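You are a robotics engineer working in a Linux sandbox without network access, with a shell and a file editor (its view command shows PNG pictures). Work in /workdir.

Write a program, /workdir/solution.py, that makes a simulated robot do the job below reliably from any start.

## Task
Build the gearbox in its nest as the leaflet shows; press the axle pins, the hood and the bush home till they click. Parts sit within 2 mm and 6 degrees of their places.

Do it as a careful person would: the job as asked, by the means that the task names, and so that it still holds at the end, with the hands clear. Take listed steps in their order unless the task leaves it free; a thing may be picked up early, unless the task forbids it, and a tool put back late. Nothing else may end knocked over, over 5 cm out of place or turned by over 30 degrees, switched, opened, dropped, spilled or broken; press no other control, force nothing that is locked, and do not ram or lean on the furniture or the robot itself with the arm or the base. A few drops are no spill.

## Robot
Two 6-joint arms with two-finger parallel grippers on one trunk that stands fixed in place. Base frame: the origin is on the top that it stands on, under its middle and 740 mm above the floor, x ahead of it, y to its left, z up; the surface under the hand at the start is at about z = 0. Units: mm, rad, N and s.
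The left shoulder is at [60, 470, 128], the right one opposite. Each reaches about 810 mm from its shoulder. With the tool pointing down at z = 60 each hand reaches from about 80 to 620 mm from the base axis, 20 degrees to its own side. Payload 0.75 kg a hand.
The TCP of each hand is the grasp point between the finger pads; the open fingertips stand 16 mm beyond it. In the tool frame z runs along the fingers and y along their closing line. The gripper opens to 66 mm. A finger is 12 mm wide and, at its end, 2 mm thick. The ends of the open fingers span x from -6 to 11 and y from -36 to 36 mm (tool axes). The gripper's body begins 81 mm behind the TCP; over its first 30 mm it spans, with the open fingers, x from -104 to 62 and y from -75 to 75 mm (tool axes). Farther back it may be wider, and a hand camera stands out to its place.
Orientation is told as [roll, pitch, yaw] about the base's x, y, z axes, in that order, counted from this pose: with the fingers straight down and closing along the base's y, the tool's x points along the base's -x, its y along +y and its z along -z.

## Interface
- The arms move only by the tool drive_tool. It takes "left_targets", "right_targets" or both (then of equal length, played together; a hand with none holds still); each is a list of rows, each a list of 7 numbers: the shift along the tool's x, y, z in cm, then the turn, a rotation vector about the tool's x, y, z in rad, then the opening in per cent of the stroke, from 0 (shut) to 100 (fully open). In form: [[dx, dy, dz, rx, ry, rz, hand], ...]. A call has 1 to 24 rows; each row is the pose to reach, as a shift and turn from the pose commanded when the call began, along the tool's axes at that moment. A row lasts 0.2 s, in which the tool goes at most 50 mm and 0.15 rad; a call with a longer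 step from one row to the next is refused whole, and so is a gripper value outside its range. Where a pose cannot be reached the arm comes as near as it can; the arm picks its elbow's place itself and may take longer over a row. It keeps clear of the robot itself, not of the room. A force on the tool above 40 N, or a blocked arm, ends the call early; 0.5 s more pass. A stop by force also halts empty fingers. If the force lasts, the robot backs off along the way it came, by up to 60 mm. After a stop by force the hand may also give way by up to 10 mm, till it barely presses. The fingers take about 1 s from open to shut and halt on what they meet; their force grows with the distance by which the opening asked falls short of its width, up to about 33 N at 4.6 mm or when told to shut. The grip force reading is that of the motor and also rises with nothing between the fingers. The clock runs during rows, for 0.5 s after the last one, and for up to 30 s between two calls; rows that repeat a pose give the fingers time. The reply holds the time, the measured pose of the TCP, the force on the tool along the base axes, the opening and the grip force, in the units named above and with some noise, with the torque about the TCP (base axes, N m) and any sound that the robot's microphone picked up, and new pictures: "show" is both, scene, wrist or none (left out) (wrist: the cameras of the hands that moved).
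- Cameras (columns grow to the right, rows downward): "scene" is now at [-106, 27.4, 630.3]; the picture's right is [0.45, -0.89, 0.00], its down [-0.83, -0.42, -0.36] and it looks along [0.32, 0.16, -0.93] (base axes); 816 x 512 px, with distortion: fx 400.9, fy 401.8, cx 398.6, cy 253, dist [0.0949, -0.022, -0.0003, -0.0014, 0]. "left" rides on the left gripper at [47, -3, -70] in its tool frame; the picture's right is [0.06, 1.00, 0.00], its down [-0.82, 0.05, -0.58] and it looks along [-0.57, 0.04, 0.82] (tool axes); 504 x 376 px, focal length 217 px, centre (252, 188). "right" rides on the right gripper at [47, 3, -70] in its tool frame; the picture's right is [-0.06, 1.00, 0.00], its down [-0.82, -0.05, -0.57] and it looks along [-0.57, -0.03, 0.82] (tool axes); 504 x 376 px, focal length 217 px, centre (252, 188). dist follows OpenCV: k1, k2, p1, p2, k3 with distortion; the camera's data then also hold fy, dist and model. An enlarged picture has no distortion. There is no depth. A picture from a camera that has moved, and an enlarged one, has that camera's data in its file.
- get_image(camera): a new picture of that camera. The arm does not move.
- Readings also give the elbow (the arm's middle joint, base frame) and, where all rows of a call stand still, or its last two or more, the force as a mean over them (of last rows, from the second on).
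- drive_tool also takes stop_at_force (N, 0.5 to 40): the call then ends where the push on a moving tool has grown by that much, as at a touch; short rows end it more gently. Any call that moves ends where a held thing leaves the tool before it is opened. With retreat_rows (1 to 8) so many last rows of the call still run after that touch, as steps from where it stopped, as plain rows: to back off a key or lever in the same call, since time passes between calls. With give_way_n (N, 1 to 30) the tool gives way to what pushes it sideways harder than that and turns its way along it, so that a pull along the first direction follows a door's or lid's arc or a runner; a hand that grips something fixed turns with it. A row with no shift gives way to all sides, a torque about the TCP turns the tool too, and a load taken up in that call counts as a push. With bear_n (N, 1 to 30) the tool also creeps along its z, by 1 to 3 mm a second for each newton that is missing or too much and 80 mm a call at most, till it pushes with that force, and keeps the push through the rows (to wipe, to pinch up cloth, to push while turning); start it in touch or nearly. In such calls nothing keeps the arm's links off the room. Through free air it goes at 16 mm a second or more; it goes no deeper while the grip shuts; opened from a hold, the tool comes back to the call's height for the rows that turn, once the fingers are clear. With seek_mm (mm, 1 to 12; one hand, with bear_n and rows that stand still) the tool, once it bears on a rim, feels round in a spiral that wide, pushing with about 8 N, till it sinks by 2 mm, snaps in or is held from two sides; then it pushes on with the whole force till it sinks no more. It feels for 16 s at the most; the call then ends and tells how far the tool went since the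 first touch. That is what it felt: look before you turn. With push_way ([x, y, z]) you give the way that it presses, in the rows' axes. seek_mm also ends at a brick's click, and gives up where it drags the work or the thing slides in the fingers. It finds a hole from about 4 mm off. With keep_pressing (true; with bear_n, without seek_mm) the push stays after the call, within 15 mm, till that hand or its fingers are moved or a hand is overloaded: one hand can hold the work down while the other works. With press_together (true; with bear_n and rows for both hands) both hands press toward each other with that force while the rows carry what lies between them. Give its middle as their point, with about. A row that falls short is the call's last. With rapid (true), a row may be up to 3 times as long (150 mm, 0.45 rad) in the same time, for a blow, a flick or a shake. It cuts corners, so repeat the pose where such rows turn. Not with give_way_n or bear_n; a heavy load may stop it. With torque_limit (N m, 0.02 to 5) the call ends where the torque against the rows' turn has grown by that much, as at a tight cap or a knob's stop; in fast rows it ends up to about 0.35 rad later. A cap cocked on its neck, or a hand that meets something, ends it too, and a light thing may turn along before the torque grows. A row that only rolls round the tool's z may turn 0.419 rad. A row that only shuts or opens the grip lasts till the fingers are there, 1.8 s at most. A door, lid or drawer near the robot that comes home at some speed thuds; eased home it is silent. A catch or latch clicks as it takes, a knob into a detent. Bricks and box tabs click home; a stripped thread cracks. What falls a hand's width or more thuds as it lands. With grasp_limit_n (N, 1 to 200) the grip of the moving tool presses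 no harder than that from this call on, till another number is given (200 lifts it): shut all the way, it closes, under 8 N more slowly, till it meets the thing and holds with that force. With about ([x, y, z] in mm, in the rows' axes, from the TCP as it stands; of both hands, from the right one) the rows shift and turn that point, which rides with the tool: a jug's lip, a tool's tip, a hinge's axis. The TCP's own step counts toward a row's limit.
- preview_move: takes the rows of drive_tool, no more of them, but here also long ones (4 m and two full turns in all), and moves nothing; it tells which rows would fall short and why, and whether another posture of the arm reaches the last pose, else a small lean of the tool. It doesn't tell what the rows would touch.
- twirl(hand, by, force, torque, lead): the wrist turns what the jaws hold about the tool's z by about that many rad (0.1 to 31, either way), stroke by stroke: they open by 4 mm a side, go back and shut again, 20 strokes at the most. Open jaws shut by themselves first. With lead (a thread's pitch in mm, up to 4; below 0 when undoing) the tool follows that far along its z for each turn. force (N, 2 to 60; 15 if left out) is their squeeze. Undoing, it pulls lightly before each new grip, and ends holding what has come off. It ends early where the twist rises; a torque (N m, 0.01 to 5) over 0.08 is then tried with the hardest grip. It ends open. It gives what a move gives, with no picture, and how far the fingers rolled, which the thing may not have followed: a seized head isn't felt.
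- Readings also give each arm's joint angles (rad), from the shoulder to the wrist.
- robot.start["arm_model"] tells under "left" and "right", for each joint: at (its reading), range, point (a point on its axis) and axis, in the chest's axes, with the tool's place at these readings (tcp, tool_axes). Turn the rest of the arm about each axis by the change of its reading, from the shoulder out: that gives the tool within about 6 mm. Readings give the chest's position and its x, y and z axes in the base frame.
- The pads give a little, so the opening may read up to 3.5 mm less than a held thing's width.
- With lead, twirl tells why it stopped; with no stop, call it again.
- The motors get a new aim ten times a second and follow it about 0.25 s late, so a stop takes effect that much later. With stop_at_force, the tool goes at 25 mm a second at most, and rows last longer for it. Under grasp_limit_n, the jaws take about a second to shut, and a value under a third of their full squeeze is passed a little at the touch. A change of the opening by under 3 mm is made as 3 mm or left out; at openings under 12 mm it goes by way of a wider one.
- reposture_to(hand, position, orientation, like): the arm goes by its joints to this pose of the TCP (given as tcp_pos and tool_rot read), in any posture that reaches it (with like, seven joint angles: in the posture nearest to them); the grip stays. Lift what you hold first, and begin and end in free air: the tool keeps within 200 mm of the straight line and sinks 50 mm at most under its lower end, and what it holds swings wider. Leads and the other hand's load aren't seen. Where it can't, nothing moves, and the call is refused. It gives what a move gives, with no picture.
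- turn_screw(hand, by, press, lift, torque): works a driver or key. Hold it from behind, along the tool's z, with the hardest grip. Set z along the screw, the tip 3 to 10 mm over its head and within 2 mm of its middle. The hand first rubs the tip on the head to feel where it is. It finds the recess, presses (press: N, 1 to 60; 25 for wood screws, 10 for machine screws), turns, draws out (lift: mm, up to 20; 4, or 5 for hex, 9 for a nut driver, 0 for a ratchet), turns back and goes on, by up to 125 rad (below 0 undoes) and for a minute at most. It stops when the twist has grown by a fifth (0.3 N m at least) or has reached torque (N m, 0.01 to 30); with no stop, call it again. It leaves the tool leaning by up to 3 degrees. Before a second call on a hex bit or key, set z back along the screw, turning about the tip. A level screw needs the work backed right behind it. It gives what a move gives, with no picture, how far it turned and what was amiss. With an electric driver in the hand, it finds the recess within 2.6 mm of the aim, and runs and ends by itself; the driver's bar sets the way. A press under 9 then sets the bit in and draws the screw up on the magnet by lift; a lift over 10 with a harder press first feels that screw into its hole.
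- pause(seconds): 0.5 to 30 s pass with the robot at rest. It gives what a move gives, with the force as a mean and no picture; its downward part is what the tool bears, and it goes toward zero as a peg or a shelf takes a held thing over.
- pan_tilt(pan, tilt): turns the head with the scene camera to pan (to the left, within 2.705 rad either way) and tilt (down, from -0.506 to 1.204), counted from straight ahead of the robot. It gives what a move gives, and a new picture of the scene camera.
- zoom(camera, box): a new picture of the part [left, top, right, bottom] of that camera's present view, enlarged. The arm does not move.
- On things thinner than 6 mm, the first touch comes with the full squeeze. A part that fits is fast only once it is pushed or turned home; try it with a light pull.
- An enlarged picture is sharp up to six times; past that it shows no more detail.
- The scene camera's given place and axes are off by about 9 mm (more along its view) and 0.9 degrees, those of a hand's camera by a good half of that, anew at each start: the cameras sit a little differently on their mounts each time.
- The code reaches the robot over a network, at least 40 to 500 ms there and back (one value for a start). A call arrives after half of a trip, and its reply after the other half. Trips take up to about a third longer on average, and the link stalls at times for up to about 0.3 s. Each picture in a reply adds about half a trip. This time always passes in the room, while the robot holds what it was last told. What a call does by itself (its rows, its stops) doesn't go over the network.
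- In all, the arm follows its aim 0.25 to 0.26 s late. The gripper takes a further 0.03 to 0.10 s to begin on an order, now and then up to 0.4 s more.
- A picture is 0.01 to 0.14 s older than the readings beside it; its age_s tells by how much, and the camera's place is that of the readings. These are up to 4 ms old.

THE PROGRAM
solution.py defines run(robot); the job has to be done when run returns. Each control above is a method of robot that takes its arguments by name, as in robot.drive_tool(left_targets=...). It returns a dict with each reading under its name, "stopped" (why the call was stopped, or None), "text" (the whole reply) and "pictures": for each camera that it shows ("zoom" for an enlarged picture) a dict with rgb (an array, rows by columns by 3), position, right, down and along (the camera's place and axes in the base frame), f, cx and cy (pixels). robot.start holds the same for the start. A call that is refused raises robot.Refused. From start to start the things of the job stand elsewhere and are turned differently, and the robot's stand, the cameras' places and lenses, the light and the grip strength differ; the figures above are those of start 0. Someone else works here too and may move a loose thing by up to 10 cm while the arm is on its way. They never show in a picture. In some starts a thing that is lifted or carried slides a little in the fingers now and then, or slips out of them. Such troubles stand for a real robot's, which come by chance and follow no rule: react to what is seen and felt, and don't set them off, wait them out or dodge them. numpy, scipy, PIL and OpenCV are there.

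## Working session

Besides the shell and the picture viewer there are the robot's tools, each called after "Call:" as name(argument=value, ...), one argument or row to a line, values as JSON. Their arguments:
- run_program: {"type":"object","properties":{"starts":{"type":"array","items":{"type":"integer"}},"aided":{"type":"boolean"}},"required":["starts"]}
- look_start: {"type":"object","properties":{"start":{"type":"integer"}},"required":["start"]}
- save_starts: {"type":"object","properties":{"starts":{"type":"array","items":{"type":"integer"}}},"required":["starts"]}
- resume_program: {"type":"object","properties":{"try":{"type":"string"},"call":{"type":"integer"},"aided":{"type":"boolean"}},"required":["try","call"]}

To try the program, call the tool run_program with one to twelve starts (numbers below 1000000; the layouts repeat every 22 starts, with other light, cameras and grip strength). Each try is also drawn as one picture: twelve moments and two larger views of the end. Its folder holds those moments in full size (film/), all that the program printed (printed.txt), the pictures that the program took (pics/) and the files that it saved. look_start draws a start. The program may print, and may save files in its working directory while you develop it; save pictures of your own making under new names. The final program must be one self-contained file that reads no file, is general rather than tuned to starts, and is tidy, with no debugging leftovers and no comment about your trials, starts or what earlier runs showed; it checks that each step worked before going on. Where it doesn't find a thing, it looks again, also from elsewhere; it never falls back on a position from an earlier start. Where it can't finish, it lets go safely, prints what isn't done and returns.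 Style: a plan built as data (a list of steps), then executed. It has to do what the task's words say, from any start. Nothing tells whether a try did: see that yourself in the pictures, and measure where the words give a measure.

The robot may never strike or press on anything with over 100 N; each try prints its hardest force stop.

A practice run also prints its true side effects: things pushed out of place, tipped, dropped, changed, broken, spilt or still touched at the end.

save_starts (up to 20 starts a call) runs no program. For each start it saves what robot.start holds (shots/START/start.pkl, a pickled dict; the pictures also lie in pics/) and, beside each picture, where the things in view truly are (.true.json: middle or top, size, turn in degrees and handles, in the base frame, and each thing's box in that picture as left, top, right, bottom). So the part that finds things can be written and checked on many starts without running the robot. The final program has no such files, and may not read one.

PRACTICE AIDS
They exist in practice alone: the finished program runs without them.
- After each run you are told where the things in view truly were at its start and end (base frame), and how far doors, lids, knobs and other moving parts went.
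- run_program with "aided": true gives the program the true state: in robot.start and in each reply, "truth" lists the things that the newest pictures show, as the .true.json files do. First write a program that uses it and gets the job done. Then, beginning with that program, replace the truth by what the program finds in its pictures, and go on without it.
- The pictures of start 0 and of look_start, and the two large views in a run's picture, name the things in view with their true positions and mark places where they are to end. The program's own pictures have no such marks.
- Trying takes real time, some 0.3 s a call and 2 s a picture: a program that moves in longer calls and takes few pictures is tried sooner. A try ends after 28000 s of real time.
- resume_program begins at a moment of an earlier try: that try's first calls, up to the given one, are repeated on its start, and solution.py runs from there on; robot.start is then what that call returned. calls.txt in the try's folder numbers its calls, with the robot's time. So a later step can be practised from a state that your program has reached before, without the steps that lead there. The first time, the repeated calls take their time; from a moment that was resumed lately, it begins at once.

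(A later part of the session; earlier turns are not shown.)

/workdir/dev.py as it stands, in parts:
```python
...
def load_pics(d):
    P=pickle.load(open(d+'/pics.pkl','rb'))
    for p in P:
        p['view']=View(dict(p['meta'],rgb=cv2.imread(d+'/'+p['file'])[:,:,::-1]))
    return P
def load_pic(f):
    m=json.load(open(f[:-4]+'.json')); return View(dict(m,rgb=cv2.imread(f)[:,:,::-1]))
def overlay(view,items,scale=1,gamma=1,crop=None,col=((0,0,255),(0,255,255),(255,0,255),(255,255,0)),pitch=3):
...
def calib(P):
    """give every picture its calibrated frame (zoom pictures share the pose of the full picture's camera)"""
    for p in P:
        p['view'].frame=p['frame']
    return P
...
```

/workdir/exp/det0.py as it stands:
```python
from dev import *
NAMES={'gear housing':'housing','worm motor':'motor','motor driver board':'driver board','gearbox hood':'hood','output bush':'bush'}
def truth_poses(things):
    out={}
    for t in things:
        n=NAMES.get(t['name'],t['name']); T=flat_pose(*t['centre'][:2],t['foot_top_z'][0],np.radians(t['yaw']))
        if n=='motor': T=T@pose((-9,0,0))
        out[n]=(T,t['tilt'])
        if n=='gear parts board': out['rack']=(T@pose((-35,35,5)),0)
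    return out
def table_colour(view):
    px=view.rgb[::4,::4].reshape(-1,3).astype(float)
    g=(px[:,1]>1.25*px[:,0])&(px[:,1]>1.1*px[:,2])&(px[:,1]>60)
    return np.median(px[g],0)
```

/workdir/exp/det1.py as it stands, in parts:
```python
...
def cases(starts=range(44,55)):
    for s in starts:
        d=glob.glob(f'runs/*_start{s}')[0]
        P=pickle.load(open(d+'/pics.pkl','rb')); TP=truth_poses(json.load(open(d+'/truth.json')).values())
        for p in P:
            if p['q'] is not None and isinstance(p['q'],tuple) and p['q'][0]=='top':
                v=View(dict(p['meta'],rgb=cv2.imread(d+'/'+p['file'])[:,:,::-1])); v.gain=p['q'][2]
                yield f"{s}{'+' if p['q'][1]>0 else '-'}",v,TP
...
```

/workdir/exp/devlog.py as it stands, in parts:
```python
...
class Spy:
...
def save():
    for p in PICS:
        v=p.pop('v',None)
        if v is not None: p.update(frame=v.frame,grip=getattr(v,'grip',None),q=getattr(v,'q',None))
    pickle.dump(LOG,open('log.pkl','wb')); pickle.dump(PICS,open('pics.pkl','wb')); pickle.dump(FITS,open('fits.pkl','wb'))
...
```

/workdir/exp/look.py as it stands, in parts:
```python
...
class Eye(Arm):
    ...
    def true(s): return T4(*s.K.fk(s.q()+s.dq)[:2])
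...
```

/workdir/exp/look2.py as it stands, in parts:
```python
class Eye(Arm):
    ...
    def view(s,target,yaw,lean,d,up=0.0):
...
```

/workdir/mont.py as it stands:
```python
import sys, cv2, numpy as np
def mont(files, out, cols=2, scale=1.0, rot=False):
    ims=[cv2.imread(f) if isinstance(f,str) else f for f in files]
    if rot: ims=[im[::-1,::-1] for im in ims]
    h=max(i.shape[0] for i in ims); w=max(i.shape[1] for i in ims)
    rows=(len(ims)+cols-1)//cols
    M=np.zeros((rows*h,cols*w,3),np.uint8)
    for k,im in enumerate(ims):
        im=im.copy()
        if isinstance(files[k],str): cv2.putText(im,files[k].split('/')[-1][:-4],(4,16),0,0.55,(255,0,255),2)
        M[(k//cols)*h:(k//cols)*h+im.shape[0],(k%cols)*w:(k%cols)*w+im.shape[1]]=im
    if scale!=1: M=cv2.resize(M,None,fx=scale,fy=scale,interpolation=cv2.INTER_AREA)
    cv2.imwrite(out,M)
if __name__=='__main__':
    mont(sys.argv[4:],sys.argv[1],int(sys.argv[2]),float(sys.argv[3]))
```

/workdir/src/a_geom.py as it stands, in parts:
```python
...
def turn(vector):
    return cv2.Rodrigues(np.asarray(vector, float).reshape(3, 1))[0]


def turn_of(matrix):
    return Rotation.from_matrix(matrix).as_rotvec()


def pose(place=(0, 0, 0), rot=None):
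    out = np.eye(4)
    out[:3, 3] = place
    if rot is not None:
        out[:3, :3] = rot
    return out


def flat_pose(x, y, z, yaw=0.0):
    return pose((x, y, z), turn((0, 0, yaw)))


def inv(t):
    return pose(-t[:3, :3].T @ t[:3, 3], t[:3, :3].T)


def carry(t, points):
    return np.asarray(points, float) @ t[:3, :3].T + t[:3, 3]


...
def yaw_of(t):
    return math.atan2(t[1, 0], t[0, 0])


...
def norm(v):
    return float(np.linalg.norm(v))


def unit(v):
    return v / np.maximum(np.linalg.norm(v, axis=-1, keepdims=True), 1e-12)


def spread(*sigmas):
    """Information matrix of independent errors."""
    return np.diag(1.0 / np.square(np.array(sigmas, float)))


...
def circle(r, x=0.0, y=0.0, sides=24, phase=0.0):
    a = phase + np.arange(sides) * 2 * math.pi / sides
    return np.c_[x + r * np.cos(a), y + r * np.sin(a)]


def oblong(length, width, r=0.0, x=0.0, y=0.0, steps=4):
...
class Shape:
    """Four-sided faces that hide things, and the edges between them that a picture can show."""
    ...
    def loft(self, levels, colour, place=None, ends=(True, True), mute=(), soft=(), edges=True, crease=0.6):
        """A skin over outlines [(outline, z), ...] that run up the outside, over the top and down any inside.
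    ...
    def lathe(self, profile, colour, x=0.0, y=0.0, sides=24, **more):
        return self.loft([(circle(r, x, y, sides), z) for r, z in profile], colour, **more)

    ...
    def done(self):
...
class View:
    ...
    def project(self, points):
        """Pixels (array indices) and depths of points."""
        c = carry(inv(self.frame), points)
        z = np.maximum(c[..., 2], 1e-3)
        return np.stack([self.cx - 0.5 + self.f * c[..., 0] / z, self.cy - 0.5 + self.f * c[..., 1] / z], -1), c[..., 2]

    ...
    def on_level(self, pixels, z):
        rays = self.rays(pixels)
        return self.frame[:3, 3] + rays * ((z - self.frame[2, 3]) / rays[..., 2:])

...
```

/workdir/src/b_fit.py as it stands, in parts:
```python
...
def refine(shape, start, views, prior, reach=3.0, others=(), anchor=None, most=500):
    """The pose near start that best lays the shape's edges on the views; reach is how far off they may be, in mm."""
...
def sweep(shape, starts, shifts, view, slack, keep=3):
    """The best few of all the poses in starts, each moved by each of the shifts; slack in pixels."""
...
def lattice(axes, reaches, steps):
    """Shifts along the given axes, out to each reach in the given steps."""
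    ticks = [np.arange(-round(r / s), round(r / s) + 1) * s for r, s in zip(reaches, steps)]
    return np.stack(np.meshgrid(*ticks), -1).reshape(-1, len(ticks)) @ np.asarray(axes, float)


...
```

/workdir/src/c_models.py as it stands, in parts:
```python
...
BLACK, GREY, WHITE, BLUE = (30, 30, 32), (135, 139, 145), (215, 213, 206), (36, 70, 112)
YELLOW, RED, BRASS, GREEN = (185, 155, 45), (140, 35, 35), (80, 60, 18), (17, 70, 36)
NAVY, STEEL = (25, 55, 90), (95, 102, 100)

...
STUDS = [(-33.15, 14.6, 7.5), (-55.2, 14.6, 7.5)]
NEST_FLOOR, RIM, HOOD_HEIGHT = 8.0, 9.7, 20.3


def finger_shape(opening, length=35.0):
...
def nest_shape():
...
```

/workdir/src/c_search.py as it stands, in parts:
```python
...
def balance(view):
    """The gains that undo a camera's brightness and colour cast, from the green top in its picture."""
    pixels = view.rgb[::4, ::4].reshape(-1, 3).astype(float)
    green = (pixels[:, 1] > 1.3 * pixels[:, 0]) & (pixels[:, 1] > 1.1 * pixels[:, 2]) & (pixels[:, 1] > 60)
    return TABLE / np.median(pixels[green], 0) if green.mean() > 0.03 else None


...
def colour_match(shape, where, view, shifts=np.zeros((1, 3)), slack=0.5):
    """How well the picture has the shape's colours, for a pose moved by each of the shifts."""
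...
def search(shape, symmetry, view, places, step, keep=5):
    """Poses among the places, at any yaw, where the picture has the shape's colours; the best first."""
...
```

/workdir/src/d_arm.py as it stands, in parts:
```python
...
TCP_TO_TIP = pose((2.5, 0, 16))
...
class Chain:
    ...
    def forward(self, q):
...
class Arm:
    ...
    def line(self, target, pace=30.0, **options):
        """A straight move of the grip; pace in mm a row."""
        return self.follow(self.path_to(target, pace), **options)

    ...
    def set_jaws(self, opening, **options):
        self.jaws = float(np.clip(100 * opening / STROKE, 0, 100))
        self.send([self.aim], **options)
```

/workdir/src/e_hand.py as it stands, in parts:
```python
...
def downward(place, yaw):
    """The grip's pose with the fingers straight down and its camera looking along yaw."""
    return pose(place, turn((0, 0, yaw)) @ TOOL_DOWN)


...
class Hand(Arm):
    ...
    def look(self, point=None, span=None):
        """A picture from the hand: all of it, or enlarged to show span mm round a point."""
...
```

Call:
run_program(
  starts=[44],
  aided=true,
)

```text
start 44: the program ran to its end; ended at 36 s after 37 calls; force stops 0; side effects: none; picture: runs/022_start44/film.png
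truly, at the start (base frame, mm): gear housing middle [14.0, -171.0, 20.0], turned 179.0 degrees; white gear middle [120.0, 200.0, 18.0], turned 90.0 degrees; yellow gear middle [120.0, 260.0, 18.0], turned 90.0 degrees; red gear middle [120.0, 140.0, 18.0], turned 90.0 degrees; output gear middle [188.0, 216.0, 10.0], turned -162.0 degrees; worm motor middle [108.0, -213.0, 13.0], turned -78.0 degrees; motor driver board middle [194.0, -18.0, 7.0], turned 44.0 degrees; gearbox hood middle [-114.0, 224.0, 10.0], turned 16.0 degrees; output bush middle [217.0, -83.0, 6.0], turned -90.0 degrees; gear parts board middle [75.0, 200.0, 9.0], turned 90.0 degrees; housing parts board middle [42.0, -239.0, 6.0], turned 79.0 degrees
truly, at the end (base frame, mm): gear housing middle [14.0, -171.0, 20.0], turned 179.0 degrees; white gear middle [120.0, 200.0, 18.0], turned 90.0 degrees; yellow gear middle [120.0, 260.0, 18.0], turned 90.0 degrees; red gear middle [120.0, 140.0, 18.0], turned 90.0 degrees; output gear middle [188.0, 216.0, 10.0], turned -162.0 degrees; worm motor middle [108.0, -213.0, 13.0], turned -78.0 degrees; motor driver board middle [194.0, -18.0, 7.0], turned 44.0 degrees; gearbox hood middle [-114.0, 224.0, 10.0], turned 16.0 degrees; output bush middle [217.0, -83.0, 6.0], turned -90.0 degrees; gear parts board middle [75.0, 200.0, 9.0], turned 90.0 degrees; housing parts board middle [42.0, -239.0, 6.0], turned 79.0 degrees
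```

```bash
cd /workdir && head -c 1800 runs/022_start44/out.txt; echo; echo ...; cat > /tmp/t.py <<'E'
from dev import *
P=calib(load_pics('runs/022_start44')); ims=[]
for p in P[2:]:
    v=p['view']; im=cv2.resize(v.rgb[:,:,::-1],None,fx=1.3,fy=1.3,interpolation=cv2.INTER_CUBIC); im=(255*(im/255.)**.6).astype(np.uint8); print(v.frame[:3,3])
    for z in range(0,400,20):
      for x in(0,-50,-100):
        u=(v.project(np.array([x,0,z*1.]))[0]*1.3).astype(int); cv2.circle(im,tuple(u.tolist()),3 if z%100==0 else 1,(0,0,255),-1)
    ims.append(im[::-1,::-1].copy())
mont(ims,'v/a.png',3)
E
./r /tmp/t.py
```

```text
front 90 right hand would fall short: row 12, 13, 14, 15, 16, 17, 18, 19, 20 (row 12: the arm would meet the robot's body; short by 8.0 mm and 0.0 rad; no clear posture reaches the last pose from here)
front 45 right hand would fall short: row 13, 14, 15, 16, 17, 18, 19, 20 (row 13: the arm would meet the robot's body; short by 5.0 mm and 0.0 rad; no clear posture reaches the last pose from here)
front 0 right hand would fall short: row 15, 16, 17, 18, 19, 20 (row 15: the arm would meet the robot's body; short by 12.0 mm and 0.0 rad; no clear posture reaches the last pose from here)
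front -45 right hand would fall short: row 13, 14, 15, 16, 17, 18, 19, 20 (row 13: the arm would meet the robot's body; short by 6.0 mm and 0.0 rad; no clear posture reaches the last pose from here)
front 135 right hand would fall short: row 13, 14, 15, 16, 17, 18, 19, 20 (row 13: the arm would meet the robot's body; short by 12.0 mm and 0.0 rad; no clear posture reaches the last pose from here)
front 180 right hand would fall short: row 10, 11, 12, 13, 14, 15, 16, 17, 18, 19, 20 (row 10: the arm would meet the robot's body; short by 8.0 mm and 0.0 rad; no clear posture reaches the last pose from here)
front 225 right hand would fall short: row 1, 2, 3, 4, 5, 6, 7, 8, 9, 10, 11, 12, 13, 14, 15, 16, 17, 18, 19, 20 (row 1: joint 6 at its end (1 is at the shoulder); short by 62.0 mm and 0.489 rad; no clear posture reaches the last pose from here)
side 90 right hand would fall short: row 10, 11, 12, 13, 14, 15, 16, 17, 18, 19, 20 (row 10: the arm would meet the robot's body; short by 9.0 mm and 0.0 rad; no clear posture reaches the last pose from here)
side 45 right hand would fall short: row 14, 15, 16, 17, 18, 19, 20 (row 14: the arm would meet the robot's body; short by 10.0 mm and 0.0 rad; n
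...
[  51.51 -326.07  138.04]
[ 255.64 -241.82  197.95]
[ 244.14 -222.97  193.11]
[ 244.14 -222.87  193.11]
[119.67 101.17 191.57]
```

View /workdir/v/a.png

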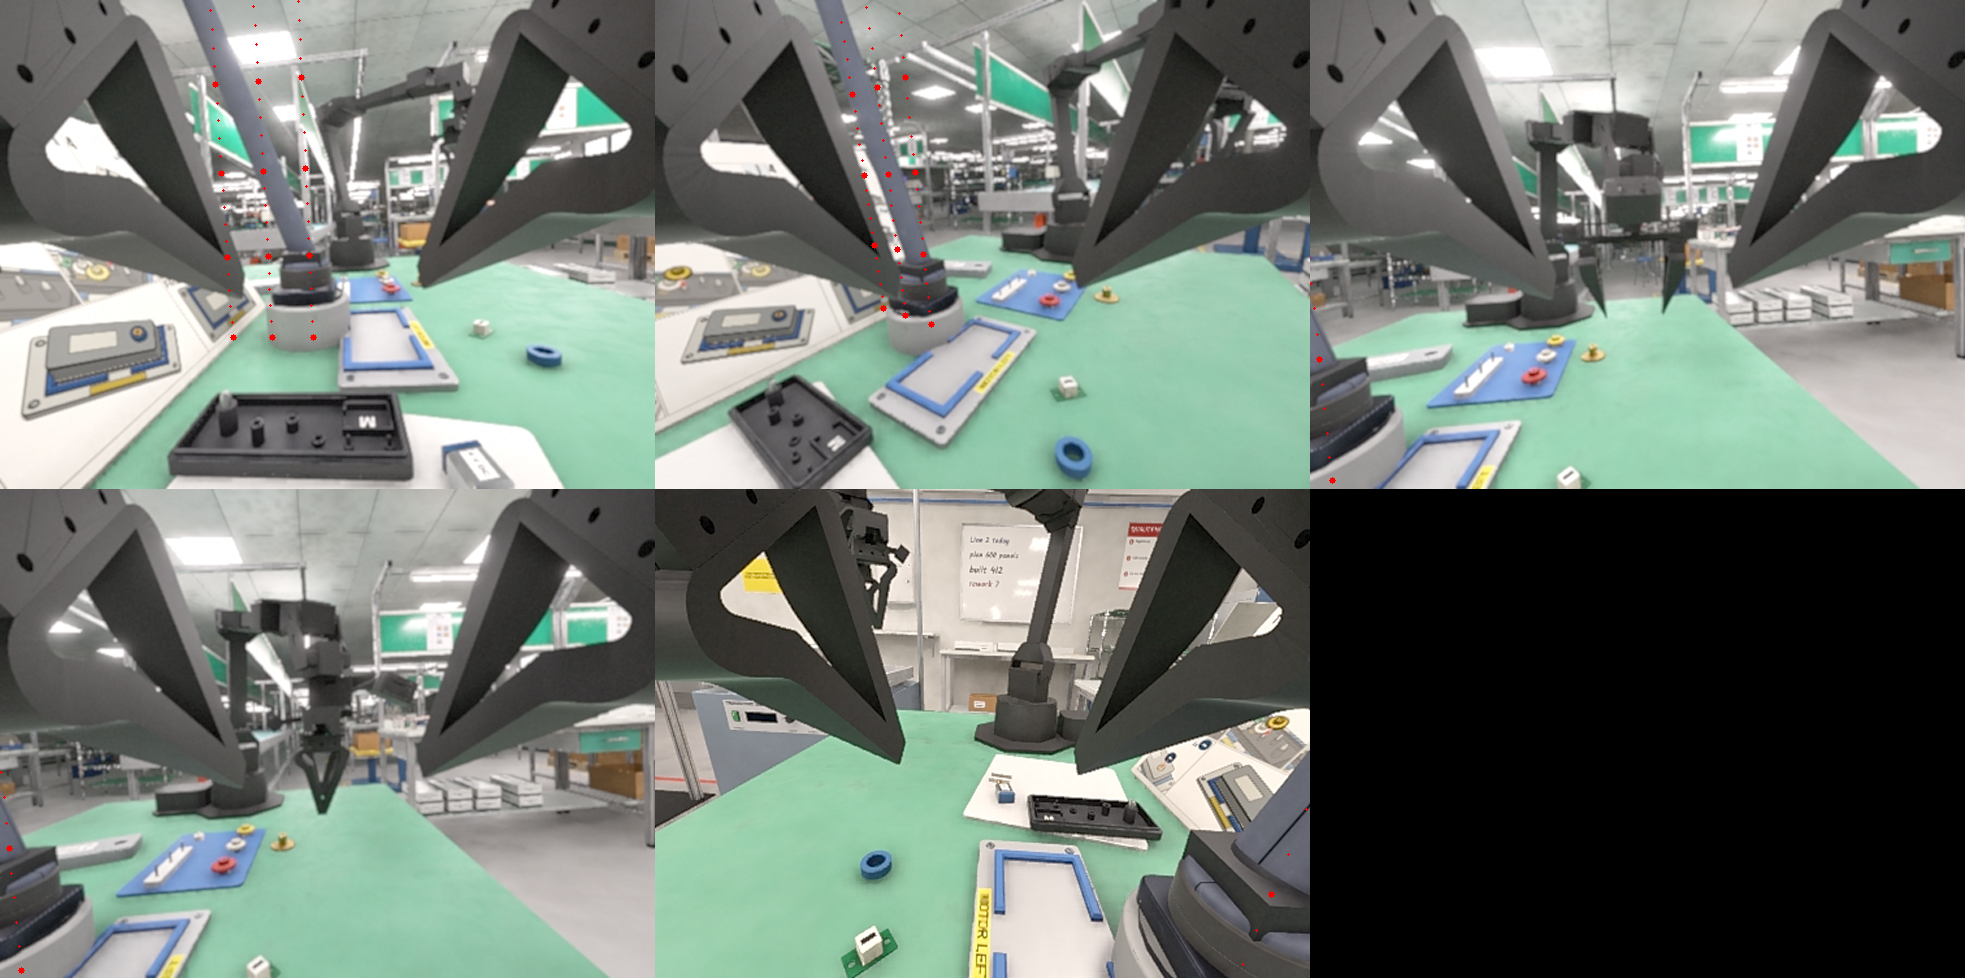

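```bash
cd /workdir && sed -E 's/right hand would fall short: row ([0-9]+)[0-9, ]*\(row [0-9]+: /r\1 /; s/; no clear posture.*//' runs/022_start44/out.txt; cat >> src/c_search.py <<'E'


def identify(shape, symmetry, view, places, step, keep=6):
    """The shape's pose near one of the places; its score tells how well both edges and colours agree."""
    fits = []
    for rough in search(shape, symmetry, view, places, step, keep):
        scale = view.f / norm(rough.pose[:3, 3] - view.frame[:3, 3])
        if symmetry in (1, 2):
            yaws = [flip * math.pi + k * step / shape.radius for k in range(-2, 3) for flip in range(3 - symmetry)]
        else:
            yaws = np.arange(3) * 2 * math.pi / 3 / symmetry if symmetry else [0.0]
        shifts = lattice(np.eye(3)[:2], (2 * step, 2 * step), (step / 3, step / 3))
        for start in sweep(shape, [rough.pose @ flat_pose(0, 0, 0, yaw) for yaw in yaws], shifts, view, max(2, 0.4 * step * scale)):
            fit = refine(shape, start, [view], spread(9, 9, 6, 0.12, 0.12, 0.2), 0.8 * step, most=250)
            fit.edges, fit.colours = fit.score, colour_match(shape, fit.pose, view)[0]  #dev
            fit.score *= math.sqrt(colour_match(shape, fit.pose, view)[0])
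            fits.append(fit)
    fits.sort(key=lambda fit: -fit.score)
    return fits
E
cat > /tmp/t.py <<'E'
from det1 import *
N=nest_shape()
for s in range(22):
    v=load_pic(f'shots/{s}/pics/000_scene.png'); 
    m=json.load(open(f'shots/{s}/pics/000_scene.json')); K=np.array([[v.f,0,v.cx-.5],[0,m['fy'],v.cy-.5],[0,0,1]]); K2=K.copy(); K2[1,1]=v.f
    v.rgb=cv2.undistort(v.rgb,K,np.array(m['dist']),None,K2); v.gain=balance(v)
    TP=truth_poses(json.load(open(f'shots/{s}/pics/000_scene.true.json'))['things'])
    f=identify(N,1,v,lattice(np.eye(3)[:2],(100,150),(7,7))+[130,0,0],7,2)[0]
    errs=[]
    for n in('red gear','rack','bush','housing','white gear'):
        sh,sym=SH[n]; T=TP[n][0]; g=identify(sh,sym,v,lattice(np.eye(3)[:2],(30,30),(2,2))+T[:3,3],2.5,1)
        if g and norm(T[:2,3]-[110,0])<260: errs.append(v.on_level(v.project(carry(g[0].pose,sh.middle))[0],carry(T,sh.middle)[2])-carry(T,sh.middle))
    c=v.on_level(v.project(carry(f.pose,(0,0,8)))[0],8)-np.median(errs,0)
    print(s,c[:2].round(),round(np.degrees(yaw_of(f.pose))),round(f.edges,2),round(f.colours,2),np.std(errs,0)[:2].round())
E
./r /tmp/t.py
```

```text
front 90 r12 the arm would meet the robot's body; short by 8.0 mm and 0.0 rad
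front 45 r13 the arm would meet the robot's body; short by 5.0 mm and 0.0 rad
front 0 r15 the arm would meet the robot's body; short by 12.0 mm and 0.0 rad
front -45 r13 the arm would meet the robot's body; short by 6.0 mm and 0.0 rad
front 135 r13 the arm would meet the robot's body; short by 12.0 mm and 0.0 rad
front 180 r10 the arm would meet the robot's body; short by 8.0 mm and 0.0 rad
front 225 r1 joint 6 at its end (1 is at the shoulder); short by 62.0 mm and 0.489 rad
side 90 r10 the arm would meet the robot's body; short by 9.0 mm and 0.0 rad
side 45 r14 the arm would meet the robot's body; short by 10.0 mm and 0.0 rad
side 0 r13 the arm would meet the robot's body; short by 8.0 mm and 0.0 rad
side -45 r14 the arm would meet the robot's body; short by 8.0 mm and 0.0 rad
side 135 r13 the arm would meet the robot's body; short by 4.0 mm and 0.0 rad
side 180 r13 the arm would meet the robot's body; short by 9.0 mm and 0.0 rad
side 225 r1 joint 6 at its end (1 is at the shoulder); short by 103.0 mm and 0.803 rad
base 90 r13 the arm would meet the robot's body; short by 4.0 mm and 0.0 rad
base 45 r11 the arm would meet the robot's body; short by 6.0 mm and 0.0 rad
base 0 r10 the arm would meet the robot's body; short by 11.0 mm and 0.0 rad
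base -45 r10 the arm would meet the robot's body; short by 13.0 mm and 0.0 rad
base 135 r10 the arm would meet the robot's body; short by 10.0 mm and 0.0 rad
base 180 r10 the arm would meet the robot's body; short by 12.0 mm and 0.0 rad
base 225 r1 joint 6 at its end (1 is at the shoulder); short by 70.0 mm and 0.646 rad
0 [ 81. -30.] 90 0.56 0.65 [1. 1.]
1 [129.  18.] 90 0.58 0.58 [2. 3.]
2 [79. 69.] 90 0.59 0.7 [2. 2.]
3 [129.  22.] 89 0.64 0.7 [2. 2.]
4 [131.  20.] 90 0.62 0.69 [3. 3.]
5 [132. -25.] 90 0.63 0.57 [3. 4.]
6 [80. 70.] 91 0.57 0.74 [1. 0.]
7 [ 80. -32.] 89 0.56 0.65 [0. 2.]
8 [128.  20.] 89 0.64 0.68 [4. 1.]
9 [131.  19.] 91 0.62 0.66 [1. 1.]
10 [128.  20.] 90 0.62 0.68 [2. 2.]
11 [131.  19.] 90 0.65 0.67 [1. 1.]
12 [130.  20.] 90 0.59 0.69 [1. 1.]
13 [132.  19.] 90 0.61 0.61 [2. 1.]
14 [ 78. -30.] 89 0.58 0.66 [3. 1.]
15 [129.  19.] 90 0.62 0.7 [2. 1.]
16 [130.  19.] 90 0.63 0.73 [2. 2.]
17 [133.  23.] 91 0.64 0.7 [1. 2.]
18 [130.  20.] 90 0.58 0.66 [2. 2.]
19 [131.  17.] 90 0.61 0.65 [1. 2.]
20 [130.  21.] 90 0.66 0.69 [2. 1.]
21 [ 85. -29.] 90 0.54 0.53 [3. 2.]
```

```bash
cd /workdir && cat > exp/e13.py <<'E'
note=say
import re
def preview(hand,poses):
    back=inv(hand.chain.forward(hand.aim)[0]@inv(TCP_TO_TIP))
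    tools=[back@p@inv(TCP_TO_TIP) for p in poses]
    return hand.robot.preview_move(**{hand.side+'_targets':[[float(v) for v in np.r_[t[:3,3]/10,turn_of(t[:3,:3]),hand.jaws]] for t in tools]})['text']
def pitched(T,a,r=0): return T@pose(rot=turn((r,0,0))@turn((0,a,0)))
def run(robot):
  robot=Spy(robot); D=[]
  try:
    R,L=Hand(robot,'right'),Hand(robot,'left')
    L.line(downward((300,300,200),-0.6)); R.line(downward((300,-300,200),0.6))
    L.line(downward((250,100,80),-np.pi/2)); R.line(pitched(downward((250,-160,180),1.57),-0.9)); v=R.look(np.array([250,100,190.]),300); v.q=L.grip
    L.line(downward((250,100,80),0)); v=R.look(np.array([250,100,190.]),300); v.q=L.grip
    L.line(downward((300,300,200),-0.6)); R.line(downward((250,-250,100),1.0))
    rs=np.random.RandomState(1)
    for k in range(700):
        if k%175==0: R.set_jaws([66,30,10,45][k//175])
        yaw=rs.uniform(-1.2,3.8); p=rs.choice([0,0,.3,-.3,.6,-.6]); r=rs.choice([0,0,0,.25,-.25]); z=rs.choice([5,10,25,40,70])
        if k%2: a=rs.uniform(-1.8,0.6); c=np.zeros(2); far=215
        else: a=rs.uniform(0.5,2.4); c=np.array([60,-470.]); far=270
        d=np.array([np.cos(a),np.sin(a)])
        poses=[pitched(downward((*(c+d*(far-8*i)),z),yaw),p,r) for i in range(24)]
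        try: t=preview(R,poses)
        except robot.Refused as e: t=str(e)
        D.append(dict(poses=poses,text=t,opening=R.opening,kind=k%2,par=(yaw,p,r,z,a)))
  finally: save(); pickle.dump(D,open('probe.pkl','wb'))
E
./build exp/devlog.py exp/e13.py
```

```text
(no output)
```

Call:
run_program(
  starts=[44],
  aided=true,
)

```text
start 44: the program ran to its end; ended at 95 s after 713 calls; force stops 0; side effects: none; picture: runs/023_start44/film.png
truly, at the start (base frame, mm): gear housing middle [14.0, -171.0, 20.0], turned 179.0 degrees; white gear middle [120.0, 200.0, 18.0], turned 90.0 degrees; yellow gear middle [120.0, 260.0, 18.0], turned 90.0 degrees; red gear middle [120.0, 140.0, 18.0], turned 90.0 degrees; output gear middle [188.0, 216.0, 10.0], turned -162.0 degrees; worm motor middle [108.0, -213.0, 13.0], turned -78.0 degrees; motor driver board middle [194.0, -18.0, 7.0], turned 44.0 degrees; gearbox hood middle [-114.0, 224.0, 10.0], turned 16.0 degrees; output bush middle [217.0, -83.0, 6.0], turned -90.0 degrees; gear parts board middle [75.0, 200.0, 9.0], turned 90.0 degrees; housing parts board middle [42.0, -239.0, 6.0], turned 79.0 degrees
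truly, at the end (base frame, mm): gear housing middle [14.0, -171.0, 20.0], turned 179.0 degrees; white gear middle [120.0, 200.0, 18.0], turned 90.0 degrees; yellow gear middle [120.0, 260.0, 18.0], turned 90.0 degrees; red gear middle [120.0, 140.0, 18.0], turned 90.0 degrees; output gear middle [188.0, 216.0, 10.0], turned -162.0 degrees; worm motor middle [108.0, -213.0, 13.0], turned -78.0 degrees; motor driver board middle [194.0, -18.0, 7.0], turned 44.0 degrees; axle pin middle [40.0, 200.0, 17.0], turned 90.0 degrees; gearbox hood middle [-114.0, 224.0, 10.0], turned 16.0 degrees; output bush middle [217.0, -83.0, 6.0], turned -90.0 degrees; housing parts board middle [42.0, -239.0, 6.0], turned 79.0 degrees; gear parts board middle [75.0, 200.0, 9.0], turned 90.0 degrees
```

```bash
cd /workdir && cat > /tmp/t.py <<'E'
from dev import *
import re,collections
P=calib(load_pics('runs/023_start44')); ims=[]
for p in P[2:]:
    v=p['view']; im=cv2.resize(v.rgb[:,:,::-1],None,fx=1.8,fy=1.8,interpolation=cv2.INTER_CUBIC); im=(255*(im/255.)**.5).astype(np.uint8); G=p['q']
    for z in range(0,260,25):
      for x in range(-125,126,25):
        pt=carry(G,(0,x,-z) if not ims else (x,0,-z))
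        u=(v.project(pt)[0]*1.8).astype(int); cv2.circle(im,tuple(u.tolist()),3 if z%100==0 and x%100==0 else 1,(0,0,255),-1)
    ims.append(im[::-1,::-1].copy())
mont(ims,'v/a.png',2)
D=pickle.load(open('runs/023_start44/probe.pkl','rb'))
print(collections.Counter(re.sub(r'[-0-9., ]+',' ',d['text'])[:140] for d in D).most_common(12))
E
./r /tmp/t.py
```

```text
[("right hand would fall short: row (row : the arm would meet the robot's body; short by mm and rad; no clear posture reaches the last pose fro", 654), ('right hand would fall short: row (row : joint at its end ( is at the shoulder); short by mm and rad; no clear posture reaches the last pose ', 32), ('right hand would fall short: row (row : the arm is stretched; short by mm and rad; no clear posture reaches the last pose from here)', 9), ('every row is in reach', 2), ('right hand would fall short: row (row : the arm is stretched; short by mm and rad; no clear posture reaches the last pose from here; it does', 1), ("right hand would fall short: row (row : the arm can't take that pose from this posture; short by mm and rad; no clear posture reaches the la", 1), ('right hand would fall short: row (row : the arm is stretched; short by mm and rad; another posture of the arm reaches the last pose)', 1)]
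```

View /workdir/v/a.png

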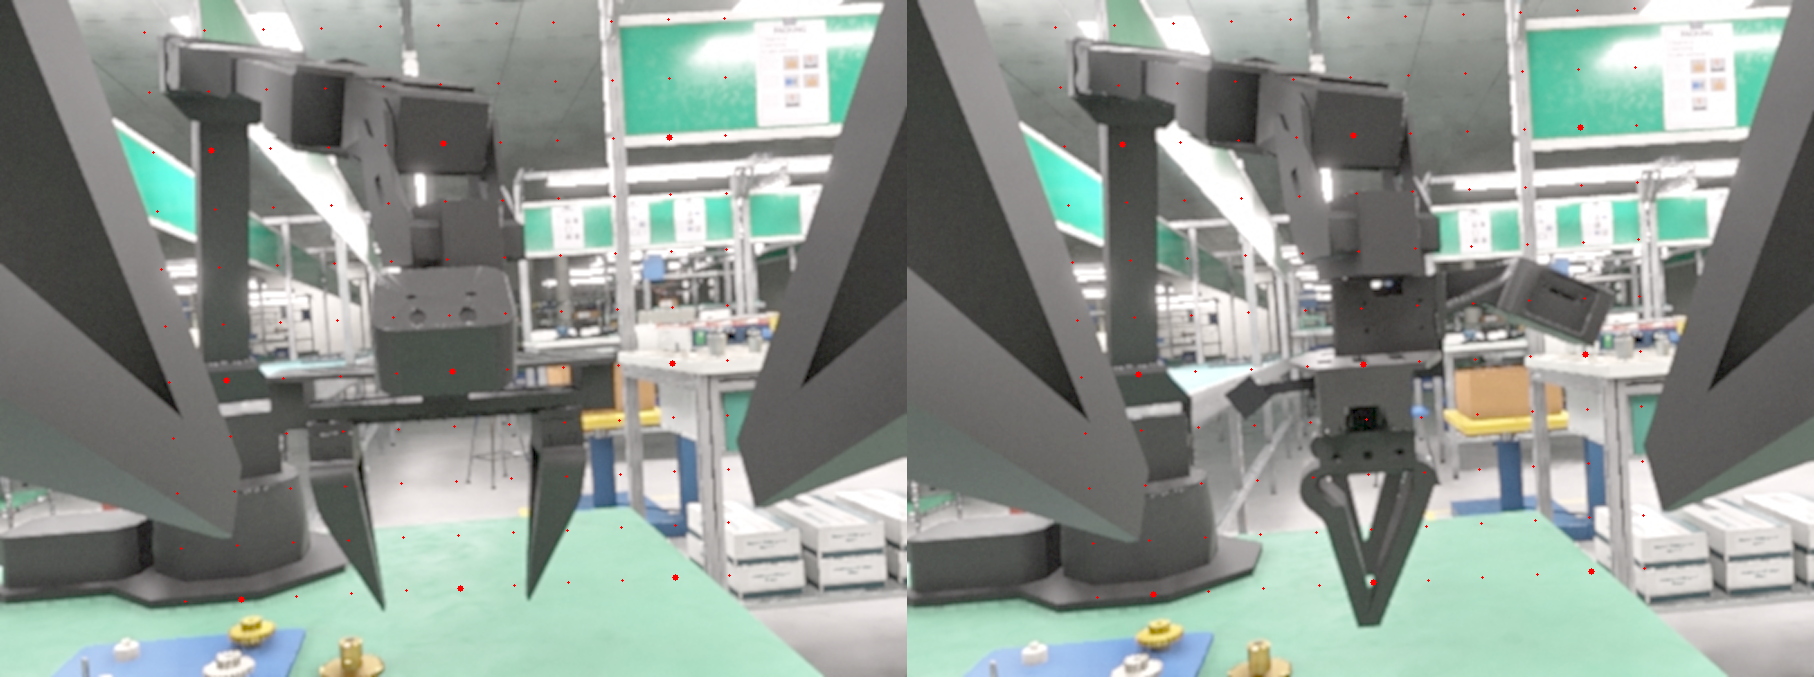

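```bash
cd /workdir && cat > /tmp/t.py <<'E'
from dev import *
import re
D=pickle.load(open('runs/023_start44/probe.pkl','rb')); B=[]
for d in D:
    m=re.search(r"\(row (\d+): the arm would meet the robot's body; short by ([\d.]+) mm",d['text'])
    if not m or int(m[1])<3: continue
    k=int(m[1])-1; a,b=d['poses'][k-1],d['poses'][k]
    T=b.copy(); T[:3,3]+=unit(a[:3,3]-b[:3,3])*min(float(m[2]),14); B.append((T,d['opening'],d['kind'],d['par'],float(m[2])))
print(len(B),np.percentile([b[4] for b in B],[0,10,50,90,100]))
def box(xs,ys,zs,n=(2,2,2)): return np.stack(np.meshgrid(np.linspace(*xs,n[0]),np.linspace(*ys,n[1]),np.linspace(*zs,n[2])),-1).reshape(-1,3)
def hand(op):
    h=np.arange(0,91,10.)
    f=[(x,s*(op/2+min(1.6+.46*z,24)),-z) for z in h for s in(1,-1) for x in(-min(5+.343*z,28),0,min(5+.3*z,26))]
    return [np.array(f),box((-35,30),(-75,75),(-115,-97),(4,9,2)),box((30,59),(-12,12),(-112,-95)),box((-106,-60),(-24,24),(-160,-125),(3,3,2)),box((-25,25),(-30,30),(-215,-120),(2,2,4))]
def cyl(p,c,r,h):
    a=np.linalg.norm(p[:,:2]-c,axis=1)-r; b=p[:,2]-h
    return np.hypot(np.maximum(a,0),np.maximum(b,0))+np.minimum(np.maximum(a,b),0)
def cap(p,a,b,r):
    t=np.clip((p-a)@(b-a)/((b-a)@(b-a)),0,1); return np.linalg.norm(p-a-t[:,None]*(b-a),axis=1)-r
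def cl(T,op,kind,x):
    out=[]
    for g in hand(op):
        p=carry(T,g)
        if kind: out.append([cyl(p,0,x[0],x[1]).min(),cyl(p,0,x[2],x[3]).min(),cap(p,np.array([0,0,100.]),np.array([-200,0,600.]),x[4]).min()])
        else: c=np.array([60,-470.]); out.append([cyl(p,c,x[0],x[1]).min(),cyl(p,c,x[2],x[3]).min(),cyl(p,c,x[4],x[5]).min()])
    return np.array(out)
for kind,x0 in((1,[47,48,32,100,19]),(0,[105,12,65,90,45,200])):
    S=[b for b in B if b[2]==kind]; x0=np.array(x0,float)
    c=np.array([cl(T,op,kind,x0) for T,op,*_ in S]); m=c.reshape(len(S),-1)
    print('kind',kind,len(S),'clear at boundary',np.percentile(m.min(1),[0,5,25,50,75,95,100]))
    for j in np.unique(m.argmin(1)): k=m.argmin(1)==j; print('   hand part',j//3,'obst',j%3,k.sum(),np.percentile(m.min(1)[k],[5,50,95]))
    for op in sorted(set(round(b[1]) for b in S)): k=np.array([round(b[1])==op for b in S])&(m.argmin(1)<3); print('   fingers op',op,k.sum(),np.median(m.min(1)[k]) if k.any() else 0)
    r=least_squares(lambda x:np.r_[[cl(T,op,kind,x[:-1]).min()-x[-1] for T,op,*_ in S],(x[:-1]-x0)/5],np.r_[x0,10],loss='soft_l1',f_scale=3)
    print(' fit',r.x,np.percentile(r.fun[:len(S)],[0,5,25,50,75,95,100]))
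E
./r /tmp/t.py
```

```text
651 [ 3.  4.  7. 10. 12.]
kind 1 315 clear at boundary [-16.02  -8.98  -2.36   1.24   4.44   9.17  17.43]
   hand part 0 obst 0 86 [0.46 4.71 9.  ]
   hand part 0 obst 1 38 [-3.79 -0.    2.56]
   hand part 1 obst 1 39 [-11.25  -1.19   4.23]
   hand part 1 obst 2 74 [-11.19  -3.52   3.83]
   hand part 2 obst 0 1 [17.43 17.43 17.43]
   hand part 2 obst 1 8 [-4.34 -0.73  4.62]
   hand part 2 obst 2 16 [-7.83 -3.74  3.49]
   hand part 3 obst 0 2 [0.31 0.31 0.31]
   hand part 3 obst 1 3 [-3.31 -3.    0.29]
   hand part 3 obst 2 47 [-2.8   5.59 12.71]
   hand part 4 obst 2 1 [-7.55 -7.55 -7.55]
   fingers op 10 19 4.625492078947811
   fingers op 30 35 2.1999339248535534
   fingers op 45 37 2.5157267459766004
   fingers op 66 33 4.015614215724661
 fit [ 55.29  53.35  33.35 102.13  21.49  -3.18] [-15.34  -8.09  -2.89  -0.11   2.51   8.62  15.6 ]
kind 0 336 clear at boundary [-15.34  -1.14  15.51  25.01  33.11  45.42  53.71]
   hand part 0 obst 0 120 [ 4.16 25.33 39.77]
   hand part 0 obst 1 11 [30.77 38.76 50.63]
   hand part 1 obst 0 1 [38.5 38.5 38.5]
   hand part 1 obst 1 81 [12.   28.87 47.93]
   hand part 1 obst 2 61 [-7.99 19.28 38.55]
   hand part 2 obst 0 2 [40.78 46.91 53.03]
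   hand part 2 obst 1 10 [22.35 33.46 43.34]
   hand part 2 obst 2 20 [ 5.14 23.21 36.48]
   hand part 3 obst 1 4 [32.18 39.37 42.73]
   hand part 3 obst 2 19 [-9.11  6.84 29.59]
   hand part 4 obst 2 7 [ 7.08 27.88 35.43]
   fingers op 10 26 19.54348191732715
   fingers op 30 33 26.04028736219857
   fingers op 45 29 23.465155514998035
   fingers op 66 43 32.426987320462196
 fit [104.99  11.75 116.76  89.86  43.93 200.03  -4.26] [-13.8   -9.32  -3.22   0.25   2.83   6.93  23.52]
```

```bash
cd /workdir && cat >> src/c_models.py <<'E'


def leaflet_shape():
    """The sheet on its easel; the origin is under the middle of its foot, and it leans back along -x."""
    levels = [(oblong(4, 420, 0, -2 - z / math.tan(LEAFLET_SLOPE)), z) for z in (2, 262)]
    return Shape().loft(levels, PAPER).done()


def mast_shape():
    shape = Shape().lathe([(48, 0), (48, 48), (33, 50), (33, 100)], GREY, sides=12)
    return shape.loft([(circle(20, MAST_LEAN * (100 - z), 0, 8), z) for z in (100, 560)], NAVY).done()
E
python3 - <<'E'
s=open('src/c_models.py').read()
s=s.replace("NAVY, STEEL = (25, 55, 90), (95, 102, 100)","NAVY, STEEL, PAPER = (25, 55, 90), (95, 102, 100), (175, 170, 155)")
s=s.replace("NEST_FLOOR, RIM, HOOD_HEIGHT = 8.0, 9.7, 20.3\n","NEST_FLOOR, RIM, HOOD_HEIGHT = 8.0, 9.7, 20.3\nLEAFLET_SLOPE, MAST_LEAN = math.radians(60), 0.4\n")
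open('src/c_models.py','w').write(s)
E
cat > /tmp/t.py <<'E'
from det1 import *
N=nest_shape(); LF=leaflet_shape(); M=mast_shape(); ims=[]
for tag,v,TP in cases():
    v.covers=[(M,np.eye(4))]; t0=time.time()
    f=identify(N,1,v,lattice(np.eye(3)[:2],(200,250),(7,7))+[130,0,0],7,2)[0]; t1=time.time()
    g=identify(LF,1,v,lattice(np.eye(3)[:2],(150,300),(15,15))+[-100,0,0],15,3)
    print(tag,f.pose[:3,3].round(),round(np.degrees(yaw_of(f.pose))),round(f.edges,2),round(f.colours,2),round(t1-t0,1),'|',[(x.pose[:3,3].round().tolist(),round(np.degrees(yaw_of(x.pose))),round(x.edges,2),round(x.colours,2)) for x in g[:1]],round(time.time()-t1,1),flush=True)
    if tag in('44+','45-','46-','47+'): ims.append(cv2.resize(overlay(v,[(N,f.pose),(LF,g[0].pose),(M,np.eye(4))]),None,fx=.55,fy=.55,interpolation=cv2.INTER_AREA))
mont(ims,'v/a.png',2)
E
./r /tmp/t.py | sed 's/np.float64//g'
```

```text
44+ [ 79. -20.   6.] 90 0.67 0.72 1.9 | [([-112.0, 115.0, -3.0], 78, (0.32), (0.23))] 1.2
44- [ 85. -22.   7.] 90 0.67 0.74 1.7 | [([-87.0, -93.0, 1.0], 0, (0.57), (0.4))] 1.2
45+ [122.  16.   3.] 90 0.66 0.75 1.6 | [([-165.0, 166.0, -1.0], 74, (0.35), (0.26))] 1.2
45- [120.  25.   5.] 90 0.67 0.73 1.6 | [([-152.0, -159.0, -3.0], -119, (0.19), (0.3))] 1.2
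46+ [86. 70.  2.] 91 0.63 0.79 1.5 | [([-171.0, 197.0, -0.0], -19, (0.31), (0.23))] 0.9
46- [79. 64.  1.] 90 0.66 0.76 1.7 | [([-73.0, -245.0, -3.0], -74, (0.23), (0.38))] 1.4
47+ [112.  21.  -4.] 90 0.75 0.79 1.7 | [([0.0, -3.0, -5.0], 54, (0.25), (0.24))] 1.1
47- [121.  35.  -1.] 90 0.75 0.78 1.9 | [([-197.0, -228.0, -0.0], -1, (0.65), (0.31))] 1.5
48+ [137.  13.  12.] 89 0.72 0.77 2.0 | [([-177.0, -94.0, 1.0], 30, (0.3), (0.19))] 1.1
48- [129.   7.   7.] 89 0.74 0.77 1.9 | [([-200.0, 22.0, -1.0], 38, (0.34), (0.35))] 1.1
49+ [129. -26.  -6.] 90 0.7 0.72 2.0 | [([-209.0, 148.0, -2.0], 63, (0.35), (0.29))] 1.4
49- [134. -29.  -5.] 90 0.72 0.71 1.9 | [([-191.0, -45.0, -0.0], 35, (0.33), (0.31))] 1.4
50+ [ 84.  66. -15.] 90 0.68 0.77 1.9 | [([-7.0, 14.0, 2.0], 52, (0.27), (0.31))] 1.4
50- [ 79.  65. -12.] 90 0.69 0.74 1.9 | [([-53.0, -23.0, 3.0], 67, (0.3), (0.35))] 1.4
51+ [ 91. -12.   9.] 89 0.62 0.71 1.8 | [([-171.0, -129.0, -1.0], 50, (0.37), (0.12))] 1.1
51- [100. -34.  10.] 90 0.64 0.74 1.9 | [([-101.0, -53.0, -5.0], -2, (0.41), (0.3))] 1.3
52+ [136.  39.   5.] 90 0.73 0.76 1.8 | [([-81.0, -240.0, -0.0], 80, (0.34), (0.11))] 1.2
52- [150.  24.  10.] 90 0.74 0.76 1.9 | [([-173.0, 89.0, 0.0], 20, (0.32), (0.23))] 1.4
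53+ [141.  11.   7.] 90 0.67 0.77 1.9 | [([-239.0, -112.0, 1.0], 31, (0.34), (0.16))] 1.4
53- [126.   4.   3.] 90 0.68 0.78 2.0 | [([-192.0, -38.0, 3.0], 36, (0.38), (0.33))] 1.4
54+ [118.  34.  -6.] 90 0.69 0.79 1.9 | [([-117.0, 227.0, 3.0], 6, (0.49), (0.29))] 1.4
54- [135.  37.  -2.] 90 0.71 0.78 1.9 | [([-87.0, -52.0, 3.0], 4, (0.5), (0.36))] 1.3
```

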